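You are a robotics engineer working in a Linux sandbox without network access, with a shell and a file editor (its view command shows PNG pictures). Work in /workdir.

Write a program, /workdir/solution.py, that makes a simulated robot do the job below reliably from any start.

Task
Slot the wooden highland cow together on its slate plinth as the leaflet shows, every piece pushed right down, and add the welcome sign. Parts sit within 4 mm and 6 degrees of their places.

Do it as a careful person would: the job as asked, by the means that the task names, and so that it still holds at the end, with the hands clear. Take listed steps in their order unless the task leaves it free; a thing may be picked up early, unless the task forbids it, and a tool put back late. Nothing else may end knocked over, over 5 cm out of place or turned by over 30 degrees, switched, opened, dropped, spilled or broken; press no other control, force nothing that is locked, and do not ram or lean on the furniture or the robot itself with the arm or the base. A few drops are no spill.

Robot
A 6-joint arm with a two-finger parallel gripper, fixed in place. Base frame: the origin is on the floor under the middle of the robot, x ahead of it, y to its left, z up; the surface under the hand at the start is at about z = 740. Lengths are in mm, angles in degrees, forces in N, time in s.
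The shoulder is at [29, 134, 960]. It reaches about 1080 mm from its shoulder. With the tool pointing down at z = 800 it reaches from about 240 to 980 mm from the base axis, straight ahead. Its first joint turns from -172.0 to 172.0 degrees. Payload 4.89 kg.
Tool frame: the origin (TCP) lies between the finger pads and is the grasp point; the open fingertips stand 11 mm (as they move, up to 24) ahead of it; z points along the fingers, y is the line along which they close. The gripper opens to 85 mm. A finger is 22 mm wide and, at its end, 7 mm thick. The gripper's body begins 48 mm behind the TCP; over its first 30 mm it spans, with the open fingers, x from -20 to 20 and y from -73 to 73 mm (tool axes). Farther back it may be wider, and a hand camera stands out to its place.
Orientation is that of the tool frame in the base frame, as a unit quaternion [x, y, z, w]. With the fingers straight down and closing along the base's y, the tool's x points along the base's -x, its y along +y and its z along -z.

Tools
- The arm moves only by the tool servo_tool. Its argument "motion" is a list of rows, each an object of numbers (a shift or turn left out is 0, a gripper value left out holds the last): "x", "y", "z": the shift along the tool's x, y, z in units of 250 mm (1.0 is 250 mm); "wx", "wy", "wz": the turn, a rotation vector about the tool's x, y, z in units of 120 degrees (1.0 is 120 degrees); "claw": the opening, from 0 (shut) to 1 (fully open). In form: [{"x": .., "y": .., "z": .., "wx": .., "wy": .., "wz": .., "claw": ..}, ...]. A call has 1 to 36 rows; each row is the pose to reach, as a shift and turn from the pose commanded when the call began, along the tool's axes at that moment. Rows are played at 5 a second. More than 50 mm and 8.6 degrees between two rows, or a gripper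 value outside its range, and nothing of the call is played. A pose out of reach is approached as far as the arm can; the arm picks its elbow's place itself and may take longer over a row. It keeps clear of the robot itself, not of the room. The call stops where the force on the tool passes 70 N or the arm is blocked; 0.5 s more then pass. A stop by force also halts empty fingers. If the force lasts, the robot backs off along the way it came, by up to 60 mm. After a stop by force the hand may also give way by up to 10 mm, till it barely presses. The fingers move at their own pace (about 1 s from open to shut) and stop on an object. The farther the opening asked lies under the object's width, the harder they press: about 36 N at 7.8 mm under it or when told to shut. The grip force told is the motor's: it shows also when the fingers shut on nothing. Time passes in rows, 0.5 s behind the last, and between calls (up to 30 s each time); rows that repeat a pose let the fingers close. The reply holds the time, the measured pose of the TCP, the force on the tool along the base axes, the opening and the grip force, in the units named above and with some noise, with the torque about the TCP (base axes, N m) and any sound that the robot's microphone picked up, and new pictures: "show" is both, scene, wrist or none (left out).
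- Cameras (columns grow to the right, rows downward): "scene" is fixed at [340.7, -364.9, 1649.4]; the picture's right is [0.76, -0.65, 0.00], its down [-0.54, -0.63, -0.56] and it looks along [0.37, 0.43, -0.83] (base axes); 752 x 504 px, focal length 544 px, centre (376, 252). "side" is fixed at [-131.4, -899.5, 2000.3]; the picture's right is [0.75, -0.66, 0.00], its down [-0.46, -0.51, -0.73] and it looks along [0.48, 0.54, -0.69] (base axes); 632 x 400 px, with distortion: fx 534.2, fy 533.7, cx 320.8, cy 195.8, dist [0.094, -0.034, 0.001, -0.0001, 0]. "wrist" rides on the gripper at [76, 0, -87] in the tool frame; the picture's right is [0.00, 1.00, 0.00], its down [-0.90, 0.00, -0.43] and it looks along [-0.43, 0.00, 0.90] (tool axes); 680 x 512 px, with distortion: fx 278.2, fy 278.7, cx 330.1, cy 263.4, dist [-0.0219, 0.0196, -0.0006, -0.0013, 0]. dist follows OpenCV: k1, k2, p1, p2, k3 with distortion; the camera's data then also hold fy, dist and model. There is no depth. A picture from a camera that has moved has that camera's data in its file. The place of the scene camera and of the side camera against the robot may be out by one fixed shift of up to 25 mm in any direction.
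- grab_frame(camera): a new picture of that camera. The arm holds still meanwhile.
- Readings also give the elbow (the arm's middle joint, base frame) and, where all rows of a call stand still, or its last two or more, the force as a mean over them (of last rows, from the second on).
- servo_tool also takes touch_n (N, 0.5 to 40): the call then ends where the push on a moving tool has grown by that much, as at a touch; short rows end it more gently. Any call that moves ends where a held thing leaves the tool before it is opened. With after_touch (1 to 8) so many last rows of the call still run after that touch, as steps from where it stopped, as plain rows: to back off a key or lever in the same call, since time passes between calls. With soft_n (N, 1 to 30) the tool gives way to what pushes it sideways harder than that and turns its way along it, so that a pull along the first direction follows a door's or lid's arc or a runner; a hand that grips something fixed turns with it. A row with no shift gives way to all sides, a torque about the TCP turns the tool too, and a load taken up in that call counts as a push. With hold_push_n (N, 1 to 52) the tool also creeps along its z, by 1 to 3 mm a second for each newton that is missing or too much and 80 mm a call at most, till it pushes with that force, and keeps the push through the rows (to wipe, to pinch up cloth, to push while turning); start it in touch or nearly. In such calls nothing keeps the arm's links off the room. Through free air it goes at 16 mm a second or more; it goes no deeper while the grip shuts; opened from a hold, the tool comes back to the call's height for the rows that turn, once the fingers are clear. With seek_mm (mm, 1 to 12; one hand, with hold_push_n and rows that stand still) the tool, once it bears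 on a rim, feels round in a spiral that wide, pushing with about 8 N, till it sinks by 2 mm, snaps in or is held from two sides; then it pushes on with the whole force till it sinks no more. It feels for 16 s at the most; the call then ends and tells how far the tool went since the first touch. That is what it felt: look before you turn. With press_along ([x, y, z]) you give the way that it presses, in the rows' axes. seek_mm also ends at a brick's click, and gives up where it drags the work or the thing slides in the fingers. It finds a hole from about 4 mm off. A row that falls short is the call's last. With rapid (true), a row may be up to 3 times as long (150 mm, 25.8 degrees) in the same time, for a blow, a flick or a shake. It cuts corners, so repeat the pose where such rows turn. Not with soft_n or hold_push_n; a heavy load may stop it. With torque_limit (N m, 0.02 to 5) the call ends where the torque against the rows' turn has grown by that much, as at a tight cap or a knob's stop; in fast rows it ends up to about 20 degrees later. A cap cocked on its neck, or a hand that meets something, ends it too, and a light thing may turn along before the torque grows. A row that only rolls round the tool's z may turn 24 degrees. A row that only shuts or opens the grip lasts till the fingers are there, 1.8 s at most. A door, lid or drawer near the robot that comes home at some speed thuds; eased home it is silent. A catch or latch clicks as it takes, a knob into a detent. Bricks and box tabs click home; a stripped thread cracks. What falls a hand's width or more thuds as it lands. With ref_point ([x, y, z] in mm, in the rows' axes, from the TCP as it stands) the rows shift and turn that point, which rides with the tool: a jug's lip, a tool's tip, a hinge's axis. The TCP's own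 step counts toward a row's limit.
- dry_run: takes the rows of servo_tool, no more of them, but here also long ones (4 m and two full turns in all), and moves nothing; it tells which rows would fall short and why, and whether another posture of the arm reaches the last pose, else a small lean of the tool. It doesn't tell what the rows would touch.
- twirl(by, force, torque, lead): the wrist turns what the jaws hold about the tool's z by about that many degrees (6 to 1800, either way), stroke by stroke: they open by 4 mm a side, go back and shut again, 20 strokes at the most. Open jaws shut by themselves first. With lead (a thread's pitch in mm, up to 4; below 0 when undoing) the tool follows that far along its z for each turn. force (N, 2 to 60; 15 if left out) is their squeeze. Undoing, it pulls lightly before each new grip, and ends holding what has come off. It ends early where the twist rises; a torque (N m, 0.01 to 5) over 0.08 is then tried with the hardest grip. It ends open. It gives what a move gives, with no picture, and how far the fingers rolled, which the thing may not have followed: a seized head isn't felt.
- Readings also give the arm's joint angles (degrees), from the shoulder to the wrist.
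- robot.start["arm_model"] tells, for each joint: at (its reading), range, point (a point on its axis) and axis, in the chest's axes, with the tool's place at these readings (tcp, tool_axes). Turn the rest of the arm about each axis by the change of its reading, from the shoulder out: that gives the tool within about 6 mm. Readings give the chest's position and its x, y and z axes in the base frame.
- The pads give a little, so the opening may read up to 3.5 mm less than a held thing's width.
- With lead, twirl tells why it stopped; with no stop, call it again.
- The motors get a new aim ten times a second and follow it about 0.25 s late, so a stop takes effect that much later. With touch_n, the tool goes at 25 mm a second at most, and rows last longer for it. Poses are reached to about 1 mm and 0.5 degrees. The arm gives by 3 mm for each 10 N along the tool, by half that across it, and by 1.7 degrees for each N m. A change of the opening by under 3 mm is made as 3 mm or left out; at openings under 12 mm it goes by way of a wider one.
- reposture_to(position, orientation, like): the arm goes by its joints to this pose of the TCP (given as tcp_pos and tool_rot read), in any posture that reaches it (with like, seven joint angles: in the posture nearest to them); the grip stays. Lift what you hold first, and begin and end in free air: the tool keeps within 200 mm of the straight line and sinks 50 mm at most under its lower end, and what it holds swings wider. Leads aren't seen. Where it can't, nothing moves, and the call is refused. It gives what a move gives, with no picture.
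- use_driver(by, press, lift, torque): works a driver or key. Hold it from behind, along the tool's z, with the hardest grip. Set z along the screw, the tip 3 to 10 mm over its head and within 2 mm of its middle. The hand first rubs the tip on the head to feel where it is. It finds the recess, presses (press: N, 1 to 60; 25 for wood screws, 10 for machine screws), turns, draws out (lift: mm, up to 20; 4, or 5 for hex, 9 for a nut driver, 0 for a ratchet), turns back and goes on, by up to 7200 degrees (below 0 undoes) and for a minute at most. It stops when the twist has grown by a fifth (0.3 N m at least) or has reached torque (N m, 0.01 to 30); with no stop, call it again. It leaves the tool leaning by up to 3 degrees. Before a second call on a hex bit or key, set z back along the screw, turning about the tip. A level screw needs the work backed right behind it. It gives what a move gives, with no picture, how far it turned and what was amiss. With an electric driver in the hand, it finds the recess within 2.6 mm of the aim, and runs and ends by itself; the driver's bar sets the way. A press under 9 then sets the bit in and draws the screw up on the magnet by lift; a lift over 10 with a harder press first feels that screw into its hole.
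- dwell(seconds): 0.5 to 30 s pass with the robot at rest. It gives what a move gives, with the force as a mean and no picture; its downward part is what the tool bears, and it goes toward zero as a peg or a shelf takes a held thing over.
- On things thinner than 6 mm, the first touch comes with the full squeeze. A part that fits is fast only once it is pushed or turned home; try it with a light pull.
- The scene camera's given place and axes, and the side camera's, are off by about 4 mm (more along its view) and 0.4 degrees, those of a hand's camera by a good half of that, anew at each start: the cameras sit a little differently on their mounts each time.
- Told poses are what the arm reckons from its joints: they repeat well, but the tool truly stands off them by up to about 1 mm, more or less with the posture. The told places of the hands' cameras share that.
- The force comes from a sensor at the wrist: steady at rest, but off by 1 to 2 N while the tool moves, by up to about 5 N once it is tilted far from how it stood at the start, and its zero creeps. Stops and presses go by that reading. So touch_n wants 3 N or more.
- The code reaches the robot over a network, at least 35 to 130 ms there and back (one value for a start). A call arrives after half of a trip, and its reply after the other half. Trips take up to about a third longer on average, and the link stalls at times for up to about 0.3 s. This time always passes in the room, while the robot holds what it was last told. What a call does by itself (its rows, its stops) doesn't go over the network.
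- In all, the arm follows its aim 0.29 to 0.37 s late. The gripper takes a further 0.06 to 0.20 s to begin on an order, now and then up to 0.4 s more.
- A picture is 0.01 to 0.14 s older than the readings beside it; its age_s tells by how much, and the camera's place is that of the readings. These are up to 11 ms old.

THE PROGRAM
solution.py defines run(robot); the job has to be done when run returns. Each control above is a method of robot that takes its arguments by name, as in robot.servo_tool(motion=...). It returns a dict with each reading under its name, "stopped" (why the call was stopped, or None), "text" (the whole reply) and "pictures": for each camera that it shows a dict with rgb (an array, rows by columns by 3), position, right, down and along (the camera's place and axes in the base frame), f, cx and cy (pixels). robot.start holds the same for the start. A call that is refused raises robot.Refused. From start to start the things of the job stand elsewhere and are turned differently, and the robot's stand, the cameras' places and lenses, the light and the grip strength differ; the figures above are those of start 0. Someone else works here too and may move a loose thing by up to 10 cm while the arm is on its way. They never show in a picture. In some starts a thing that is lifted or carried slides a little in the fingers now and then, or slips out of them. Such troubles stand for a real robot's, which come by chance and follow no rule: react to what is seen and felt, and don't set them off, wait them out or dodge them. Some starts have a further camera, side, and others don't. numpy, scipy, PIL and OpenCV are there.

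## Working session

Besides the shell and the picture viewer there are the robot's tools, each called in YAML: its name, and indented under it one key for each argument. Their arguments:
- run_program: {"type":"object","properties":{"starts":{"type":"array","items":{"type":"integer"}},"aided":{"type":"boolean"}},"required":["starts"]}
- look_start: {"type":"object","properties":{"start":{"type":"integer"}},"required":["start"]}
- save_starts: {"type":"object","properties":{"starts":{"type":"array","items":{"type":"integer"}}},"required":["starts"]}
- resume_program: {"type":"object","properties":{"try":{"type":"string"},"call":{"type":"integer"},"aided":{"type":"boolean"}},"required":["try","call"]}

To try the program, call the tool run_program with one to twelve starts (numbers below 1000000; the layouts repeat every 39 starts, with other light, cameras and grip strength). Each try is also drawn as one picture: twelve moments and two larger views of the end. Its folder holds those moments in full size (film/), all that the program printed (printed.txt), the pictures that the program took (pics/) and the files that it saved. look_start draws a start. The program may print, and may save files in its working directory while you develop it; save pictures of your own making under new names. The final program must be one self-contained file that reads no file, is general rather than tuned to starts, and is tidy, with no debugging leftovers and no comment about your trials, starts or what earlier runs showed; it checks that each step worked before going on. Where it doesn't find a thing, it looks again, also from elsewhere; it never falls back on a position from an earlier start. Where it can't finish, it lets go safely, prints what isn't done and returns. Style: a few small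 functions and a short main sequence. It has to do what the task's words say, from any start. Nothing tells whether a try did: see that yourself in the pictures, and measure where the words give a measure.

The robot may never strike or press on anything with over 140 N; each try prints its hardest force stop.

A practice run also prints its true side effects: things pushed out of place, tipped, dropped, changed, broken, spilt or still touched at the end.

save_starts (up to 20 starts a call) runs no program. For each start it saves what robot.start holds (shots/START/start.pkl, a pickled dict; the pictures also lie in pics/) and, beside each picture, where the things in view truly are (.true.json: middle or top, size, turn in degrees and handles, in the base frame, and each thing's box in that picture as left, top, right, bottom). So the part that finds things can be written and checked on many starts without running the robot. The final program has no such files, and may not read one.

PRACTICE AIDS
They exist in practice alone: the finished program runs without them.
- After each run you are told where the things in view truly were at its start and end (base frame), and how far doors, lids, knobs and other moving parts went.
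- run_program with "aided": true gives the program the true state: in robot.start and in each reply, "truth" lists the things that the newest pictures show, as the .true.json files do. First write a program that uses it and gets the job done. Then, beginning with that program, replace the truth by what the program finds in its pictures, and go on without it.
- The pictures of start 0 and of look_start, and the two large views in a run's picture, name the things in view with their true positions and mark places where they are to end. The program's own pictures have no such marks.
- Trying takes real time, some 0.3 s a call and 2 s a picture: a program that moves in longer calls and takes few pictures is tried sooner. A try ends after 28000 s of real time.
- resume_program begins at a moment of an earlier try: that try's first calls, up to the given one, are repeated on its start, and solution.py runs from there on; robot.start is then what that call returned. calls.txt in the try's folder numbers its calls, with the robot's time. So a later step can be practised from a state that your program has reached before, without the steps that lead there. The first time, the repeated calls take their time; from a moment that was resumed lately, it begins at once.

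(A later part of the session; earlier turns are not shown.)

run_program:
  starts: [12,13,14,15]
  aided: true

```text
start 12: the program crashed; ended at 352 s after 127 calls; force stops 0; side effects: cow legs is still touched; picture: runs/027_start12/film.png
truly, at the start (base frame, mm): large rib middle [692.0, 297.0, 794.0], turned -19.0 degrees; pair of legs middle [681.0, 265.0, 790.0], turned -19.0 degrees; cow face middle [671.0, 233.0, 780.0], turned -19.0 degrees; small rib middle [660.0, 201.0, 783.0], turned -19.0 degrees; cow muzzle middle [649.0, 169.0, 767.0], turned -19.0 degrees; medium rib middle [638.0, 136.0, 789.0], turned -19.0 degrees; cow tail middle [741.0, -341.0, 778.0], turned -7.0 degrees; medium rib middle [737.0, -375.0, 789.0], turned -7.0 degrees; pair of horns middle [733.0, -409.0, 783.0], turned -7.0 degrees; pair of legs middle [729.0, -443.0, 790.0], turned -7.0 degrees; small rib middle [725.0, -476.0, 783.0], turned -7.0 degrees; cow fringe middle [721.0, -510.0, 769.0], turned -7.0 degrees; large rib middle [716.0, -544.0, 794.0], turned -7.0 degrees; cow backbone middle [860.0, 258.0, 783.0], turned -76.0 degrees; welcome sign middle [873.0, -397.0, 765.0], turned -82.0 degrees
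truly, at the end (base frame, mm): large rib middle [692.0, 297.0, 794.0], turned -19.0 degrees; pair of legs middle [790.0, -62.0, 791.0], turned 0.0 degrees; cow face middle [671.0, 233.0, 780.0], turned -19.0 degrees; small rib middle [660.0, 201.0, 783.0], turned -19.0 degrees; cow muzzle middle [649.0, 169.0, 767.0], turned -19.0 degrees; medium rib middle [638.0, 136.0, 789.0], turned -19.0 degrees; cow tail middle [741.0, -341.0, 778.0], turned -7.0 degrees; medium rib middle [737.0, -375.0, 789.0], turned -7.0 degrees; pair of horns middle [733.0, -409.0, 783.0], turned -7.0 degrees; pair of legs middle [765.0, 0.0, 1081.0], turned 90.0 degrees; small rib middle [725.0, -476.0, 783.0], turned -7.0 degrees; cow fringe middle [721.0, -510.0, 769.0], turned -7.0 degrees; large rib middle [716.0, -544.0, 794.0], turned -7.0 degrees; cow backbone middle [860.0, 258.0, 783.0], turned -76.0 degrees; welcome sign middle [873.0, -397.0, 765.0], turned -82.0 degrees; slate plinth middle [790.0, -100.0, 750.0], turned -90.0 degrees
nd no way there; nothing moved
Traceback (most recent call last):
  File "solution.py", line 1374, in run
    try: job.add(*step)
         ~~~~~~~^^^^^^^
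  File "solution.py", line 1289, in add
    self.rescue(seat)
    ~~~~~~~~~~~^^^^^^
  File "solution.py", line 1264, in rescue
    self.piece.enter(*place) if place else self.fetch(pose)
                                           ~~~~~~~~~~^^^^^^
  File "solution.py", line 1254, in fetch
    self.set_down(opening, goal, place)
    ~~~~~~~~~~~~~^^^^^^^^^^^^^^^^^^^^^^
  File "solution.py", line 1222, in set_down
    arm.swing(goal @ self.hand)
    ~~~~~~~~~^^^^^^^^^^^^^^^^^^
  File "solution.py", line 758, in swing
    self.unwind()
    ~~~~~~~~~~~^^
  File "solution.py", line 754, in unwind
    self.turn_over(DOWN) if is_level(self.aim) else self.move(plain(self.aim))
    ~~~~~~~~~~~~~~^^^^^^
  File "solution.py", line 749, in turn_over
    self.reply = self.robot.reposture_to(position=list(OPEN_AIR), orientation=turn.tolist(), like=like)
                 ~~~~~~~~~~~~~~~~~~~~~~~^^^^^^^^^^^^^^^^^^^^^^^^^^^^^^^^^^^^^^^^^^^^^^^^^^^^^^^^^^^^^^^
Refused: it found no way there; nothing moved

During handling of the above exception, another exception occurred:

Traceback (most recent call last):
  File "solution.py", line 1376, in run
    print('! STUCK', t); job.let_go()
                         ~~~~~~~~~~^^
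  File "solution.py", line 1299, in let_go
    arm.unwind()
    ~~~~~~~~~~^^
  File "solution.py", line 754, in unwind
    self.turn_over(DOWN) if is_level(self.aim) else self.move(plain(self.aim))
    ~~~~~~~~~~~~~~^^^^^^
  File "solution.py", line 749, in turn_over
    self.reply = self.robot.reposture_to(position=list(OPEN_AIR), orientation=turn.tolist(), like=like)
                 ~~~~~~~~~~~~~~~~~~~~~~~^^^^^^^^^^^^^^^^^^^^^^^^^^^^^^^^^^^^^^^^^^^^^^^^^^^^^^^^^^^^^^^
Refused: it found no way there; nothing moved

start 13: the program crashed; ended at 325 s after 113 calls; force stops 0; side effects: cow legs is still touched; picture: runs/027_start13/film.png
truly, at the start (base frame, mm): large rib middle [745.0, 390.0, 794.0], turned -18.0 degrees; pair of legs middle [735.0, 358.0, 790.0], turned -18.0 degrees; cow face middle [725.0, 326.0, 780.0], turned -18.0 degrees; small rib middle [714.0, 293.0, 783.0], turned -18.0 degrees; cow muzzle middle [704.0, 261.0, 767.0], turned -18.0 degrees; medium rib middle [694.0, 228.0, 789.0], turned -18.0 degrees; cow tail middle [721.0, -179.0, 778.0], turned -16.0 degrees; medium rib middle [712.0, -212.0, 789.0], turned -16.0 degrees; pair of horns middle [703.0, -245.0, 783.0], turned -16.0 degrees; pair of legs middle [694.0, -277.0, 790.0], turned -16.0 degrees; small rib middle [684.0, -310.0, 783.0], turned -16.0 degrees; cow fringe middle [675.0, -343.0, 769.0], turned -16.0 degrees; large rib middle [666.0, -375.0, 794.0], turned -16.0 degrees; cow backbone middle [857.0, 388.0, 783.0], turned -97.0 degrees; welcome sign middle [877.0, -264.0, 765.0], turned -63.0 degrees; slotted holder middle [694.0, -277.0, 749.0], turned -106.0 degrees
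truly, at the end (base frame, mm): large rib middle [745.0, 391.0, 794.0], turned -18.0 degrees; pair of legs middle [762.0, 0.0, 1081.0], turned -91.0 degrees; cow face middle [725.0, 326.0, 780.0], turned -18.0 degrees; small rib middle [714.0, 293.0, 783.0], turned -18.0 degrees; cow muzzle middle [704.0, 261.0, 767.0], turned -18.0 degrees; medium rib middle [694.0, 228.0, 789.0], turned -18.0 degrees; cow tail middle [721.0, -179.0, 778.0], turned -16.0 degrees; medium rib middle [712.0, -212.0, 789.0], turned -16.0 degrees; pair of horns middle [703.0, -245.0, 783.0], turned -16.0 degrees; pair of legs middle [694.0, -277.0, 790.0], turned -16.0 degrees; small rib middle [684.0, -310.0, 783.0], turned -16.0 degrees; large rib middle [666.0, -375.0, 794.0], turned -16.0 degrees; cow backbone middle [857.0, 388.0, 783.0], turned -97.0 degrees; welcome sign middle [877.0, -264.0, 765.0], turned -63.0 degrees; slate plinth middle [790.0, 50.0, 750.0], turned -90.0 degrees; slotted holder middle [694.0, -277.0, 749.0], turned -106.0 degrees
nd no way there; nothing moved
Traceback (most recent call last):
  File "solution.py", line 1374, in run
    try: job.add(*step)
         ~~~~~~~^^^^^^^
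  File "solution.py", line 1289, in add
    self.rescue(seat)
    ~~~~~~~~~~~^^^^^^
  File "solution.py", line 1264, in rescue
    self.piece.enter(*place) if place else self.fetch(pose)
                                           ~~~~~~~~~~^^^^^^
  File "solution.py", line 1254, in fetch
    self.set_down(opening, goal, place)
    ~~~~~~~~~~~~~^^^^^^^^^^^^^^^^^^^^^^
  File "solution.py", line 1222, in set_down
    arm.swing(goal @ self.hand)
    ~~~~~~~~~^^^^^^^^^^^^^^^^^^
  File "solution.py", line 758, in swing
    self.unwind()
    ~~~~~~~~~~~^^
  File "solution.py", line 754, in unwind
    self.turn_over(DOWN) if is_level(self.aim) else self.move(plain(self.aim))
    ~~~~~~~~~~~~~~^^^^^^
  File "solution.py", line 749, in turn_over
    self.reply = self.robot.reposture_to(position=list(OPEN_AIR), orientation=turn.tolist(), like=like)
                 ~~~~~~~~~~~~~~~~~~~~~~~^^^^^^^^^^^^^^^^^^^^^^^^^^^^^^^^^^^^^^^^^^^^^^^^^^^^^^^^^^^^^^^
Refused: it found no way there; nothing moved

During handling of the above exception, another exception occurred:

Traceback (most recent call last):
  File "solution.py", line 1376, in run
    print('! STUCK', t); job.let_go()
                         ~~~~~~~~~~^^
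  File "solution.py", line 1299, in let_go
    arm.unwind()
    ~~~~~~~~~~^^
  File "solution.py", line 754, in unwind
    self.turn_over(DOWN) if is_level(self.aim) else self.move(plain(self.aim))
    ~~~~~~~~~~~~~~^^^^^^
  File "solution.py", line 749, in turn_over
    self.reply = self.robot.reposture_to(position=list(OPEN_AIR), orientation=turn.tolist(), like=like)
                 ~~~~~~~~~~~~~~~~~~~~~~~^^^^^^^^^^^^^^^^^^^^^^^^^^^^^^^^^^^^^^^^^^^^^^^^^^^^^^^^^^^^^^^
Refused: it found no way there; nothing moved

start 14: the program crashed; ended at 375 s after 137 calls; force stops 0; side effects: cow legs is still touched; picture: runs/027_start14/film.png
truly, at the start (base frame, mm): large rib middle [774.0, 403.0, 794.0], turned -20.0 degrees; pair of legs middle [762.0, 371.0, 790.0], turned -20.0 degrees; cow face middle [751.0, 339.0, 780.0], turned -20.0 degrees; small rib middle [739.0, 307.0, 783.0], turned -20.0 degrees; cow muzzle middle [728.0, 275.0, 767.0], turned -20.0 degrees; medium rib middle [717.0, 243.0, 789.0], turned -20.0 degrees; cow tail middle [686.0, -149.0, 778.0], turned 25.0 degrees; medium rib middle [700.0, -180.0, 789.0], turned 25.0 degrees; pair of horns middle [714.0, -211.0, 783.0], turned 25.0 degrees; pair of legs middle [729.0, -241.0, 790.0], turned 25.0 degrees; small rib middle [743.0, -272.0, 783.0], turned 25.0 degrees; cow fringe middle [757.0, -303.0, 769.0], turned 25.0 degrees; large rib middle [771.0, -334.0, 794.0], turned 25.0 degrees; cow backbone middle [898.0, 391.0, 783.0], turned -96.0 degrees; welcome sign middle [918.0, -250.0, 765.0], turned -107.0 degrees; slotted holder middle [729.0, -241.0, 749.0], turned -65.0 degrees
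truly, at the end (base frame, mm): large rib middle [775.0, 405.0, 794.0], turned -20.0 degrees; pair of legs middle [790.0, 88.0, 790.0], turned 0.0 degrees; cow face middle [751.0, 341.0, 780.0], turned -20.0 degrees; small rib middle [740.0, 309.0, 783.0], turned -20.0 degrees; cow muzzle middle [728.0, 277.0, 767.0], turned -20.0 degrees; medium rib middle [716.0, 245.0, 789.0], turned -20.0 degrees; cow tail middle [686.0, -147.0, 778.0], turned 24.0 degrees; medium rib middle [700.0, -178.0, 789.0], turned 24.0 degrees; pair of horns middle [714.0, -209.0, 783.0], turned 24.0 degrees; pair of legs middle [763.0, -4.0, 1079.0], turned 92.0 degrees; small rib middle [742.0, -271.0, 783.0], turned 24.0 degrees; cow fringe middle [756.0, -302.0, 769.0], turned 24.0 degrees; large rib middle [770.0, -333.0, 794.0], turned 24.0 degrees; cow backbone middle [898.0, 391.0, 783.0], turned -96.0 degrees; welcome sign middle [918.0, -250.0, 765.0], turned -107.0 degrees; slate plinth middle [790.0, 50.0, 750.0], turned -90.0 degrees
nd no way there; nothing moved
Traceback (most recent call last):
  File "solution.py", line 1374, in run
    try: job.add(*step)
         ~~~~~~~^^^^^^^
  File "solution.py", line 1289, in add
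    self.rescue(seat)
    ~~~~~~~~~~~^^^^^^
  File "solution.py", line 1264, in rescue
    self.piece.enter(*place) if place else self.fetch(pose)
                                           ~~~~~~~~~~^^^^^^
  File "solution.py", line 1254, in fetch
    self.set_down(opening, goal, place)
    ~~~~~~~~~~~~~^^^^^^^^^^^^^^^^^^^^^^
  File "solution.py", line 1222, in set_down
    arm.swing(goal @ self.hand)
    ~~~~~~~~~^^^^^^^^^^^^^^^^^^
  File "solution.py", line 758, in swing
    self.unwind()
    ~~~~~~~~~~~^^
  File "solution.py", line 754, in unwind
    self.turn_over(DOWN) if is_level(self.aim) else self.move(plain(self.aim))
    ~~~~~~~~~~~~~~^^^^^^
  File "solution.py", line 749, in turn_over
    self.reply = self.robot.reposture_to(position=list(OPEN_AIR), orientation=turn.tolist(), like=like)
                 ~~~~~~~~~~~~~~~~~~~~~~~^^^^^^^^^^^^^^^^^^^^^^^^^^^^^^^^^^^^^^^^^^^^^^^^^^^^^^^^^^^^^^^
Refused: it found no way there; nothing moved

During handling of the above exception, another exception occurred:

Traceback (most recent call last):
  File "solution.py", line 1376, in run
    print('! STUCK', t); job.let_go()
                         ~~~~~~~~~~^^
  File "solution.py", line 1299, in let_go
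    arm.unwind()
    ~~~~~~~~~~^^
  File "solution.py", line 754, in unwind
    self.turn_over(DOWN) if is_level(self.aim) else self.move(plain(self.aim))
    ~~~~~~~~~~~~~~^^^^^^
  File "solution.py", line 749, in turn_over
    self.reply = self.robot.reposture_to(position=list(OPEN_AIR), orientation=turn.tolist(), like=like)
                 ~~~~~~~~~~~~~~~~~~~~~~~^^^^^^^^^^^^^^^^^^^^^^^^^^^^^^^^^^^^^^^^^^^^^^^^^^^^^^^^^^^^^^^
Refused: it found no way there; nothing moved

start 15: the program crashed; ended at 368 s after 129 calls; force stops 0; side effects: cow legs is still touched; picture: runs/027_start15/film.png
truly, at the start (base frame, mm): large rib middle [751.0, 265.0, 794.0], turned -21.0 degrees; pair of legs middle [739.0, 234.0, 790.0], turned -21.0 degrees; cow face middle [727.0, 202.0, 780.0], turned -21.0 degrees; small rib middle [715.0, 170.0, 783.0], turned -21.0 degrees; cow muzzle middle [703.0, 138.0, 767.0], turned -21.0 degrees; medium rib middle [691.0, 106.0, 789.0], turned -21.0 degrees; cow tail middle [646.0, -295.0, 778.0], turned -1.0 degrees; medium rib middle [645.0, -329.0, 789.0], turned -1.0 degrees; pair of horns middle [645.0, -363.0, 783.0], turned -1.0 degrees; pair of legs middle [644.0, -397.0, 790.0], turned -1.0 degrees; small rib middle [643.0, -431.0, 783.0], turned -1.0 degrees; cow fringe middle [643.0, -465.0, 769.0], turned -1.0 degrees; large rib middle [642.0, -499.0, 794.0], turned -1.0 degrees; cow backbone middle [893.0, 228.0, 783.0], turned -88.0 degrees; welcome sign middle [859.0, -332.0, 765.0], turned -123.0 degrees; slotted holder middle [644.0, -397.0, 749.0], turned -91.0 degrees
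truly, at the end (base frame, mm): large rib middle [751.0, 265.0, 794.0], turned -21.0 degrees; pair of legs middle [790.0, -63.0, 791.0], turned 0.0 degrees; cow face middle [727.0, 202.0, 780.0], turned -21.0 degrees; small rib middle [715.0, 170.0, 783.0], turned -21.0 degrees; cow muzzle middle [703.0, 138.0, 767.0], turned -21.0 degrees; medium rib middle [691.0, 106.0, 789.0], turned -21.0 degrees; cow tail middle [646.0, -298.0, 778.0], turned -1.0 degrees; medium rib middle [645.0, -330.0, 789.0], turned -1.0 degrees; pair of horns middle [645.0, -364.0, 783.0], turned -1.0 degrees; pair of legs middle [766.0, 3.0, 1080.0], turned -90.0 degrees; small rib middle [643.0, -431.0, 783.0], turned -1.0 degrees; cow fringe middle [643.0, -465.0, 769.0], turned -1.0 degrees; large rib middle [642.0, -499.0, 794.0], turned -1.0 degrees; cow backbone middle [893.0, 228.0, 783.0], turned -88.0 degrees; welcome sign middle [859.0, -332.0, 765.0], turned -123.0 degrees; slate plinth middle [790.0, -100.0, 750.0], turned -90.0 degrees
nd no way there; nothing moved
Traceback (most recent call last):
  File "solution.py", line 1374, in run
    try: job.add(*step)
         ~~~~~~~^^^^^^^
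  File "solution.py", line 1289, in add
    self.rescue(seat)
    ~~~~~~~~~~~^^^^^^
  File "solution.py", line 1264, in rescue
    self.piece.enter(*place) if place else self.fetch(pose)
                                           ~~~~~~~~~~^^^^^^
  File "solution.py", line 1254, in fetch
    self.set_down(opening, goal, place)
    ~~~~~~~~~~~~~^^^^^^^^^^^^^^^^^^^^^^
  File "solution.py", line 1222, in set_down
    arm.swing(goal @ self.hand)
    ~~~~~~~~~^^^^^^^^^^^^^^^^^^
  File "solution.py", line 758, in swing
    self.unwind()
    ~~~~~~~~~~~^^
  File "solution.py", line 754, in unwind
    self.turn_over(DOWN) if is_level(self.aim) else self.move(plain(self.aim))
    ~~~~~~~~~~~~~~^^^^^^
  File "solution.py", line 749, in turn_over
    self.reply = self.robot.reposture_to(position=list(OPEN_AIR), orientation=turn.tolist(), like=like)
                 ~~~~~~~~~~~~~~~~~~~~~~~^^^^^^^^^^^^^^^^^^^^^^^^^^^^^^^^^^^^^^^^^^^^^^^^^^^^^^^^^^^^^^^
Refused: it found no way there; nothing moved

During handling of the above exception, another exception occurred:

Traceback (most recent call last):
  File "solution.py", line 1376, in run
    print('! STUCK', t); job.let_go()
                         ~~~~~~~~~~^^
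  File "solution.py", line 1299, in let_go
    arm.unwind()
    ~~~~~~~~~~^^
  File "solution.py", line 754, in unwind
    self.turn_over(DOWN) if is_level(self.aim) else self.move(plain(self.aim))
    ~~~~~~~~~~~~~~^^^^^^
  File "solution.py", line 749, in turn_over
    self.reply = self.robot.reposture_to(position=list(OPEN_AIR), orientation=turn.tolist(), like=like)
                 ~~~~~~~~~~~~~~~~~~~~~~~^^^^^^^^^^^^^^^^^^^^^^^^^^^^^^^^^^^^^^^^^^^^^^^^^^^^^^^^^^^^^^^
Refused: it found no way there; nothing moved
```

```bash
cd /workdir && ls && wc -l src/* && cat build.sh && cat src/e_arm.py
```

```text
__pycache__
aided.py
arm.py
base.py
build.sh
data.py
dev.py
drops.py
drops2.py
ed.py
ev.py
geo.py
hook.py
inject.py
loc.py
loc2.py
loc3.py
mont.py
nores.py
outl.py
par.sh
pics
rec.py
rect.py
res.py
runs
shots
solution.py
src
src_v1
src_v2
start0
t1.py
t2.py
t3.py
t4.py
t5.py
t6.py
t7.py
t8.py
tab.py
truth.py
v
x.py
x1.py
   73 src/a_geom.py
  133 src/b_kit.py
  167 src/c_vision.py
  247 src/d_find.py
  155 src/e_arm.py
   78 src/f_grips.py
  171 src/g_bench.py
  294 src/h_job.py
 1318 total
#!/bin/sh
cd /workdir
if [ "$1" = final ]; then cat src/*.py > solution.py; else cat src/*.py hook.py $1 > solution.py; fi
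python -m py_compile solution.py


# ---------------------------------------------------------------- the arm

DOWN = ry(180)    # the fingers point down and the camera is toward -x
SHOULDER = 60, 0, 960
CLEAR = 955.0     # with the TCP at this height, the empty hand passes over everything of the kit
HIGH = 1035.0     # and at this one, over the leaflet too
OPEN_AIR = 720.0, 0.0, 1080.0


class Trouble(Exception):
    """A step didn't work, and may be tried again."""


class Stuck(Exception):
    """The job can't go on."""


def is_level(pose):
    return pose[2, 2] > -0.4


def wrist_at(pose):
    """The middles of the wrist's joints, from the hand inward. A level hand hangs under the wrist."""
    outer = apply(pose, (0, 0, -242))
    x, y, _ = outer - SHOULDER
    across = rz(np.degrees(np.arctan2(y, x) - np.arcsin(min(1, 134 / np.hypot(x, y)))))[:3, 1]
    link = np.cross(pose[:3, 2], across)
    link *= 100 / norm(link) * (-np.sign(link[2]) if is_level(pose) else 1)
    return np.array([outer, outer - link, outer - link - 134 * across])


def reachable(pose):
    """Whether the arm is long enough for the pose, and its wrist keeps off its stops and the robot's body."""
    outer, middle, inner = wrist_at(pose)
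    bend = abs(pose[:3, 2] @ (middle - inner)) / 134
    if is_level(pose):
        free = abs(pose[2, 2]) < 0.15 and bend < 0.96 and norm(outer[:2] - (100, -40)) > 245
    else:
        free = bend < 0.83 and pose[:3, 0] @ (outer - middle) < 96
    return free and norm(inner - SHOULDER) < 804


def leaned(pose, pivot=None):
    """The pose, leaned toward the robot about the pivot (or the fingertips) till the arm reaches it."""
    x, y, z = apply(pose, (0, 0, TIP)) if pivot is None else pivot
    frame = at(x, y, z) @ rz(np.degrees(np.arctan2(y, x)))
    poses = [frame @ ry(-angle) @ inv(frame) @ pose for angle in range(50)]
    return next(filter(reachable, poses), pose)


def plain(pose):
    """High over the pose's place, pointing down, and with the wrist midway between its stops."""
    x, y, z = pose[:3, 3]
    return leaned(at(x, y, max(z, HIGH)) @ rz(np.degrees(np.arctan2(y, x)) - 10) @ DOWN)


def tip_at(opening):
    """How far the fingertips stand ahead of the TCP."""
    return TIP - 13.2 * ((opening - 10) / 75) ** 2


def clashes(tool, opening, points):
    """Whether the hand or the wrist meets any of the points."""
    local = apply(inv(tool), points)
    if cdist(wrist_at(tool), points[local[:, 2] < -100]).min(initial=100) < 62:
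        return True
    x, y, z = local[(np.abs(local[:, :2]) < 105).all(1)].T
    back, aside = tip_at(opening) - z, np.abs(y) - opening / 2
    inside = np.abs(x) < np.interp(back, (40, 41, 100, 101), (12, 21, 21, 50))
    inside &= aside < np.interp(back, (0, 7, 40, 46), (8, 16, 16, 37))
    camera = (x > 0) & (x < 105) & (np.abs(y) < 40) & (z < -60)
    return (inside & (back > 1.5) & ((aside > -1) | (back > 40)) | camera).any()


class Arm:
    """Keeps track of the commanded pose, `aim`, from which the rows of a call are counted."""

    def __init__(self, robot):
        self.robot, self.reply, self.mount = robot, robot.start, np.eye(4)
        self.aim, self.shut = self.pose, False

    @property
    def pose(self):
        return pose_of(self.reply['tcp_pos'], Rotation.from_quat(self.reply['tool_rot']).as_matrix())

    @property
    def holds(self):
        return self.shut and self.reply['opening'] > 3

    def move(self, goal=None, opening=None, step=45, turn=8, rest=0, **options):
        """Goes straight to the goal, by rows of `step` mm and `turn` degrees. Tells whether nothing stopped it."""
        way = np.zeros(6) if goal is None else untwist(inv(self.aim) @ goal)
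        count = int(np.clip(np.ceil(max(norm(way[:3]) / step, norm(way[3:]) / turn)), 1, 36 - rest))
        grip = {} if opening is None else {'claw': float(opening) / 85}
        rows = [dict(zip(('x', 'y', 'z', 'wx', 'wy', 'wz'), (way * share / np.repeat((250, 120), 3)).tolist()), **grip)
                for share in np.minimum(np.arange(1, count + rest + 1) / count, 1)]
        self.reply = self.robot.servo_tool(motion=rows, **options)
        self.shut = self.shut if opening is None else opening == 0
        stopped = self.reply['stopped']
        if 'measured one' in (stopped or '') or 'out of reach' in self.reply['text']:
            self.aim = self.pose
            return False
        if stopped:
            got = untwist(inv(self.aim) @ self.pose)[:3]
            way = way * np.clip(got @ way[:3] / (way[:3] @ way[:3] + 1e-9), 0, 1)
        self.aim = self.aim @ twist(way)
        return not stopped

    def settle(self, goal, **options):
        """Goes to a goal in free air, and brings the aim in line with the measured pose there."""
        if self.move(goal, rest=1, **options):
            self.aim = self.aim @ twist(untwist(inv(self.aim) @ self.pose) * np.repeat((0.7, 0.3), 3))

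    def look(self, goal, **options):
        self.settle(goal, show='wrist', **options)
        return View(self.reply['pictures']['wrist'], self.pose, self.reply['opening'], self.mount)

    def rise(self, height=CLEAR):
        if self.aim[2, 3] < height - 2:
            self.move(leaned(raised(self.aim, height)))

    def turn_over(self, pose):
        """Turns the wrist over in open air, from a hand that points down to a level one, or back."""
        self.move(pose_of(OPEN_AIR, self.aim[:3, :3]))
        like = [0, 10, 0, 110, 55, -90, 0] if is_level(pose) else [0, 10, 0, 90, 100, 90, 0]
        turn = Rotation.from_matrix(pose[:3, :3]).as_quat()
        self.reply = self.robot.reposture_to(position=list(OPEN_AIR), orientation=turn.tolist(), like=like)
        self.aim = self.pose if self.reply['stopped'] else pose_of(OPEN_AIR, pose[:3, :3])

    def unwind(self):
        self.rise(HIGH)
        self.turn_over(DOWN) if is_level(self.aim) else self.move(plain(self.aim))

    def swing(self, goal):
        """Goes high over a goal that may be turned in any way."""
        self.unwind()
        self.turn_over(goal) if is_level(goal) else self.move(plain(goal))
        self.move(leaned(raised(goal, HIGH)))

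    def look_at(self, point, yaw, sides, height=CLEAR):
        """Views of the point from above, with the hand so far to each side."""
        self.rise(height - 10)
        above = at(*point[:2], height) @ rz(yaw) @ DOWN
        return [self.look(leaned(above @ at(-25, side), point)) for side in sides]

    def lower(self, goal, push=4):
        """Goes down to the goal by touch, with a light push where it sticks. Gives the way that is left."""
        while not self.move(goal, step=3, touch_n=8) and self.pose[2, 3] > goal[2, 3] + 1.5:
            stuck = self.pose[2, 3]
            self.move(at(z=-push) @ self.aim, step=2, rest=2)
            if self.pose[2, 3] > stuck - push / 2:
                break
        return self.pose[2, 3] - goal[2, 3]
```

```bash
cd /workdir && cat src/h_job.py
```

```text
# ---------------------------------------------------------------- the job

def across(y, z):
    return at(0, y - 10, z)


# In the leaflet's order: the piece, its seat on the plinth, the height of the rim of its slot, and how near
# to its seat it has to come to be surely in that slot.
STEPS = [('legs', at(0, y, FOOT), PLINTH_TOP, 7) for y in LEG_SLOTS] + [
    ('backbone', across(0, 60) @ rz(90), 95, 13),
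    ('large rib', across(12, 49), 125, 19), ('large rib', across(-12, 49), 125, 19),
    ('medium rib', across(36, 53), 125, 19), ('medium rib', across(-36, 53), 125, 19),
    ('small rib', across(60, 58), 125, 19), ('small rib', across(-60, 58), 125, 19),
    ('horns', across(83, 93), 135, 16), ('face', across(104, 80), 135, 21),
    ('muzzle', across(146, 70), 107, 11), ('fringe', across(125, 106), 135, 11),
    ('sign', at(SIGN_SLOT, 0, FOOT) @ rz(-90), PLINTH_TOP, 0), ('tail', across(-84, 66), 125, 19)]
AROUND = (0, 0), (0, 1.5), (0, -1.5), (3.5, 0), (-3.5, 0), (7, 0), (-7, 0)


class Job:
    def __init__(self, robot):
        self.arm = Arm(robot)
        self.bench = Bench(self.arm)
        self.plinth = self.bench.plinth
        self.random = np.random.default_rng(0)
        self.piece = None       # the piece in work
        self.hand = None        # the tool's pose in that piece's frame, while it is held

    def check_hold(self):
        if not self.arm.holds:
            raise Trouble(f'the {self.piece.name} is not in the hand')

    def grip(self, hand):
        self.arm.move(opening=0, rest=5)
        print(' grip', self.piece.name, self.arm.reply['opening'])
        self.hand = hand
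        self.piece.leave()
        self.check_hold()

    def pick(self, mouth):
        """Takes the piece out of its slot, in a grip with which it can be brought to the mouth of its seat."""
        arm, bench, piece = self.arm, self.bench, self.piece
        depth = piece.shape.high[2] - GRIPS[piece.name][1]
        for _ in range(3):
            hand, tip, astride, tipped = plan_grip(piece, bench.measure(piece), mouth)
            hover = leaned(astride @ at(z=-depth - 12) if tip else at(z=depth + 12) @ astride)
            opening = 16 + depth * abs(np.tan(np.radians(tip)))
            arm.move(leaned(raised(hover, bench.skyline() + TIP + 15)), opening=opening)
            if bench.stays(piece.stand, arm.look(hover, step=30)):
                break
        else:
            raise Trouble(f'the {piece.stand.name} does not stay in its place')
        if not arm.move(astride, step=5, rest=1, touch_n=6):
            arm.move(hover, step=10)
            raise Trouble(f'the fingers did not get round the {piece.name}')
        if tip:
            arm.move(tipped @ hand, opening=12, step=3)
        print(' tip', tip, 'tilt', np.degrees(np.arcsin(hand[0, 2])))
        self.grip(hand)
        arm.move(tipped @ at(z=25) @ hand, step=6)
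        self.check_hold()

    def carry(self, stand, local):
        """Takes the held piece high over a pose on the stand, and sees that the stand is in its place."""
        arm, bench = self.arm, self.bench
        for _ in range(3):
            over = leaned(raised(stand.pose @ local, bench.skyline() + 15) @ self.hand)
            arm.rise(over[2, 3])
            self.check_hold()
            view = arm.look(over)
            self.check_hold()
            if bench.stays(stand, view):
                return
            bench.follow(stand, turn=yaw_of(over @ DOWN) - yaw_of(stand.pose), height=over[2, 3] + 20)

    def try_slot(self, seat, clearance):
        """Lowers the held piece toward the seat. Gives the way that is left."""
        arm, mouth = self.arm, at(z=clearance) @ seat @ self.hand
        if arm.aim[2, 3] < mouth[2, 3] - 1:
            arm.move(raised(arm.aim, mouth[2, 3]), step=10)
        arm.settle(mouth, step=15)
        left = arm.lower(seat @ self.hand)
        self.check_hold()
        return left

    def insert(self, seat, clearance, slack):
        """Lowers the held piece into a slot, trying round about where it meets a rim."""
        centre, stops = np.zeros(2), []
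        for shift in AROUND:
            left = self.try_slot(seat @ at(*(centre + shift)), clearance)
            print(' insert', self.piece.name, centre + shift, left, self.arm.reply['contact_force'])
            if left < slack:
                return
            if stops and left < min(stops) - 6:
                centre = centre + shift
            stops.append(left)
        raise Trouble(f'the {self.piece.name} does not go into the slot')

    def slot_in(self, seat, rim, slack):
        arm, (_, z, lowest) = self.arm, GRIPS[self.piece.name]
        short = max(0, lowest + 11 * abs(self.hand[0, 2]) - seat[2, 3] - z)
        self.carry(self.plinth, seat)
        self.insert(self.plinth.pose @ seat @ at(z=short), rim + 18 - seat[2, 3] - short, max(2.5, slack - short))
        # Between two ribs there is just room for a finger, if it keeps a little to the outer one.
        outward = 1.2 * np.sign(seat[1, 3] + 10) * (rim > 100)
        arm.move(at(*outward * self.plinth.pose[:3, 1]) @ arm.aim, opening=12.3, rest=3)

    def press(self):
        """Pushes the piece down with the shut fingers, and feels that its top is at the right height."""
        arm, piece = self.arm, self.piece
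        height = {'horns': 56.5, 'backbone': 65}.get(piece.name, piece.shape.high[2])
        point = self.plinth.pose @ piece.slot @ at(0, 5 * (piece.name == 'muzzle'), height)
        lift = max(25, arm.aim[2, 3] + 8 - TIP - point[2, 3])
        above = leaned(point @ at(z=lift) @ rz(180 * (piece.name in LONG)) @ DOWN @ at(z=-TIP))
        arm.move(raised(arm.aim, above[2, 3]), step=10)
        arm.move(above, opening=0, rest=2)
        goal = at(z=-lift) @ above
        arm.move(at(z=25) @ goal)
        arm.lower(goal)
        # Beyond the legs, a firm push would tip the backbone.
        arm.move(at(z=-6 if abs(piece.slot[1, 3] + 10) < 50 else -1) @ arm.aim, step=3, rest=2)
        high = arm.pose[2, 3] - goal[2, 3]
        print(' press', piece.name, high, arm.reply['contact_force'])
        arm.move(at(z=25) @ goal, step=15)
        if high > 2.5:
            raise Trouble(f'the {piece.name} does not go right down')

    # ------------------------------------------------------------ the sign, whose slot the ribs overhang

    def sign_at(self, x, z):
        """The sign on the plinth, leaning to the front, with the front edge of its foot at x and z."""
        return at(x, 0, z) @ rz(-90) @ rx(20) @ at(y=THICK / 2)

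    def finger_at(self, x, z, lean, opening):
        """The tool's pose that has the front finger's tip at x and z on the plinth."""
        return self.plinth.pose @ at(x, -38, z) @ ry(-lean) @ at(opening / 2, 0, TIP) @ rz(90) @ DOWN

    def slot_sign(self):
        """Wedges the leaning sign in its slot, and tips it upright with one finger."""
        arm = self.arm

        def held_at(x, z):
            return self.plinth.pose @ self.sign_at(x, z) @ self.hand

        self.carry(self.plinth, self.sign_at(-110, 50))
        arm.move(held_at(-110, 50))
        arm.settle(held_at(-65, 34), step=10)
        arm.move(held_at(-65, 14), step=1.5, touch_n=4)
        self.check_hold()
        slid = arm.pose[2, 3] - held_at(-65, PLINTH_TOP)[2, 3]
        print(' sign slid', slid)
        self.hand = at(z=slid / np.cos(np.radians(20))) @ self.hand
        arm.move(at(z=4) @ arm.aim, step=4)
        arm.settle(held_at(-57.2, 24), step=4)
        arm.move(held_at(-57.2, 14), step=1.5, touch_n=4)
        arm.move(held_at(-59.3, 15.8), step=2, rest=2)
        print(' sign wedge', apply(inv(self.plinth.pose) @ arm.pose @ inv(self.hand), (0, -3, 0)), arm.reply['contact_force'])
        self.check_hold()
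        arm.move(self.finger_at(-67.1, 41.2, 26, 14), opening=14, rest=2)
        for lean in 35, 52:
            arm.move(self.finger_at(-67.1, 41.2, lean, 14), turn=5, rest=1)
        arm.move(self.finger_at(-58.3, 39, 52, 14), step=1.5, rest=3)
        arm.move(self.finger_at(-75, 55, 52, 14), step=8)

    def press_sign(self):
        arm, away = self.arm, self.finger_at(-110, 185, 20, 0)
        if arm.aim[2, 3] > away[2, 3] - 50:
            arm.move(away)
        arm.move(self.finger_at(-75, 55, 55, 0), opening=0, rest=2)
        arm.move(self.finger_at(-52, 55, 55, 0))
        arm.move(self.finger_at(-52, 42, 55, 0), step=2, rest=1, touch_n=8)
        high = arm.pose[2, 3] - self.finger_at(-52, 47.7, 55, 0)[2, 3]
        print(' sign press', high, arm.reply['contact_force'])
        arm.move(self.finger_at(-80, 65, 55, 0), step=15)
        arm.move(away @ rz(45))
        if abs(high) > 2.5:
            raise Trouble('the sign is not in its slot')

    # ------------------------------------------------------------ when a piece goes astray

    def plan_shift(self, grips):
        """Of the grips (hand, opening), the first with which the piece can be stood in a slot, or else be laid over
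        the table's edge, where it can be taken by its faces. Gives it with the goal and the slot's place."""
        bench, shape = self.bench, self.piece.shape
        slots = [(stand.pose @ slot, (stand, slot)) for stand, slot in bench.free_slots(self.piece)]
        for goal, place in slots + [(pose, None) for pose in bench.ledges(shape)]:
            points = bench.obstacles(goal[:3, 3])
            if is_free(shape, goal, points):
                for hand, opening in grips:
                    if (opening < 20 or not place) and can_come(goal @ hand, opening, points):
                        return hand, opening, goal, place

    def set_down(self, opening, goal, place):
        """Brings the held piece to a slot, or to the table's edge, and lets go of it."""
        arm = self.arm
        arm.swing(goal @ self.hand)
        self.check_hold()
        if place:
            self.carry(*place)
            goal = place[0].pose @ place[1]
            on_top = self.try_slot(goal @ at(y=10), 35)
            self.insert(goal, on_top + 8, on_top - 6)
            self.piece.enter(*place)
        else:
            self.try_slot(goal, 15)
        arm.move(opening=opening, rest=3)
        arm.move(arm.aim @ at(z=-30), step=15)
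        arm.unwind()

    def fetch(self, pose):
        """Takes the piece from where it lies, one stage on toward a slot."""
        arm, shape = self.arm, self.piece.shape
        grips = grips_on(shape, pose, self.bench.obstacles(apply(pose, shape.centre)), self.random)
        plan = grips and self.plan_shift(grips)
        print(' fetch', len(grips), *((' axis', (pose @ plan[0])[:3, 2], 'at', apply(plan[0], (0, 0, tip_at(plan[1]))), plan[1], 'to', plan[3] and plan[3][0].name, (plan[2] @ plan[0])[:3, 3], (plan[2] @ plan[0])[:3, 2]) if plan else ()))
        if not plan:
            raise Stuck(f'there is no way to take the {self.piece.name}')
        hand, opening, goal, place = plan
        hover = pose @ hand @ at(z=-30)
        arm.swing(hover)
        arm.settle(hover, step=30, opening=opening)
        if not arm.move(pose @ hand, step=4, rest=1, touch_n=6) and norm((arm.pose - pose @ hand)[:3, 3]) > 3:
            arm.move(hover, step=10)
            raise Trouble(f'the fingers did not get round the {self.piece.name}')
        self.grip(hand)
        arm.move(at(z=30) @ arm.aim if is_level(hover) else hover, step=8)
        self.check_hold()
        self.set_down(opening, goal, place)

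    def rescue(self, seat):
        """Takes a piece that stands nowhere one stage on toward a slot, unless it is found in one."""
        if self.arm.holds:
            plan = self.plan_shift([(self.hand, 16 if self.arm.reply['opening'] < 12 else 85)])
            if not plan:
                raise Stuck(f'there is no place for the {self.piece.name}')
            return self.set_down(*plan[1:])
        pose, place = self.bench.locate(self.piece, seat)
        self.piece.enter(*place) if place else self.fetch(pose)

    # ------------------------------------------------------------ the steps

    def place(self, seat, rim, slack):
        piece, plinth = self.piece, self.plinth
        if piece.stand is not plinth:
            self.pick(raised(plinth.pose @ seat, TABLE + rim + 20))
            self.slot_sign() if piece.name == 'sign' else self.slot_in(seat, rim, slack)
            piece.enter(plinth, seat)
        if piece.name != 'legs':
            self.press_sign() if piece.name == 'sign' else self.press()
        point = apply(plinth.pose @ seat, (0, -60 * (piece.name == 'sign'), 0))
        if not self.bench.is_seated(piece, self.arm.look_at(point, yaw_of(plinth.pose), (-60, 60), 965)):
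            raise Trouble(f'the {piece.name} does not sit right')

    def add(self, name, seat, rim, slack):
        """One step of the leaflet. After any trouble the piece is looked for, and the step tried again."""
        goal = (self.plinth.pose @ seat)[:3, 3]
        self.piece = min((piece for stand in self.bench.stands[1:] for piece in stand.pieces if piece.name == name),
                         key=lambda piece: norm((piece.stand.pose @ piece.slot)[:3, 3] - goal))
        for _ in range(16):
            try:
                if self.piece.stand:
                    return self.place(seat, rim, slack)
                self.rescue(seat)
            except Trouble as trouble:
                print(f'! Trouble: {trouble}')
                self.piece.leave()
        raise Stuck(f'the {name} could not be put in')

    def let_go(self):
        """Puts down before the plinth what the hand still holds, and takes the hand clear."""
        arm = self.arm
        if arm.holds:
            arm.unwind()
            down = at(*apply(self.plinth.pose, (-170, 0, TIP))) @ DOWN
            arm.move(raised(down, HIGH))
            arm.move(down, step=8, touch_n=6)
            arm.move(opening=min(85, arm.reply['opening'] + 20), rest=3)
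        arm.rise(1020)


def run(robot):
    job = Job(robot)
    done = 0
    try:
        job.bench.survey([step[0] for step in STEPS if step[0] not in LONG])
        for step in STEPS:
            job.add(*step)
            done += 1
        print('Done')
    except (Stuck, Trouble, robot.Refused) as trouble:
        print(f'Not done, as {trouble}:', ', '.join(step[0] for step in STEPS[done:]))
    job.let_go()
```

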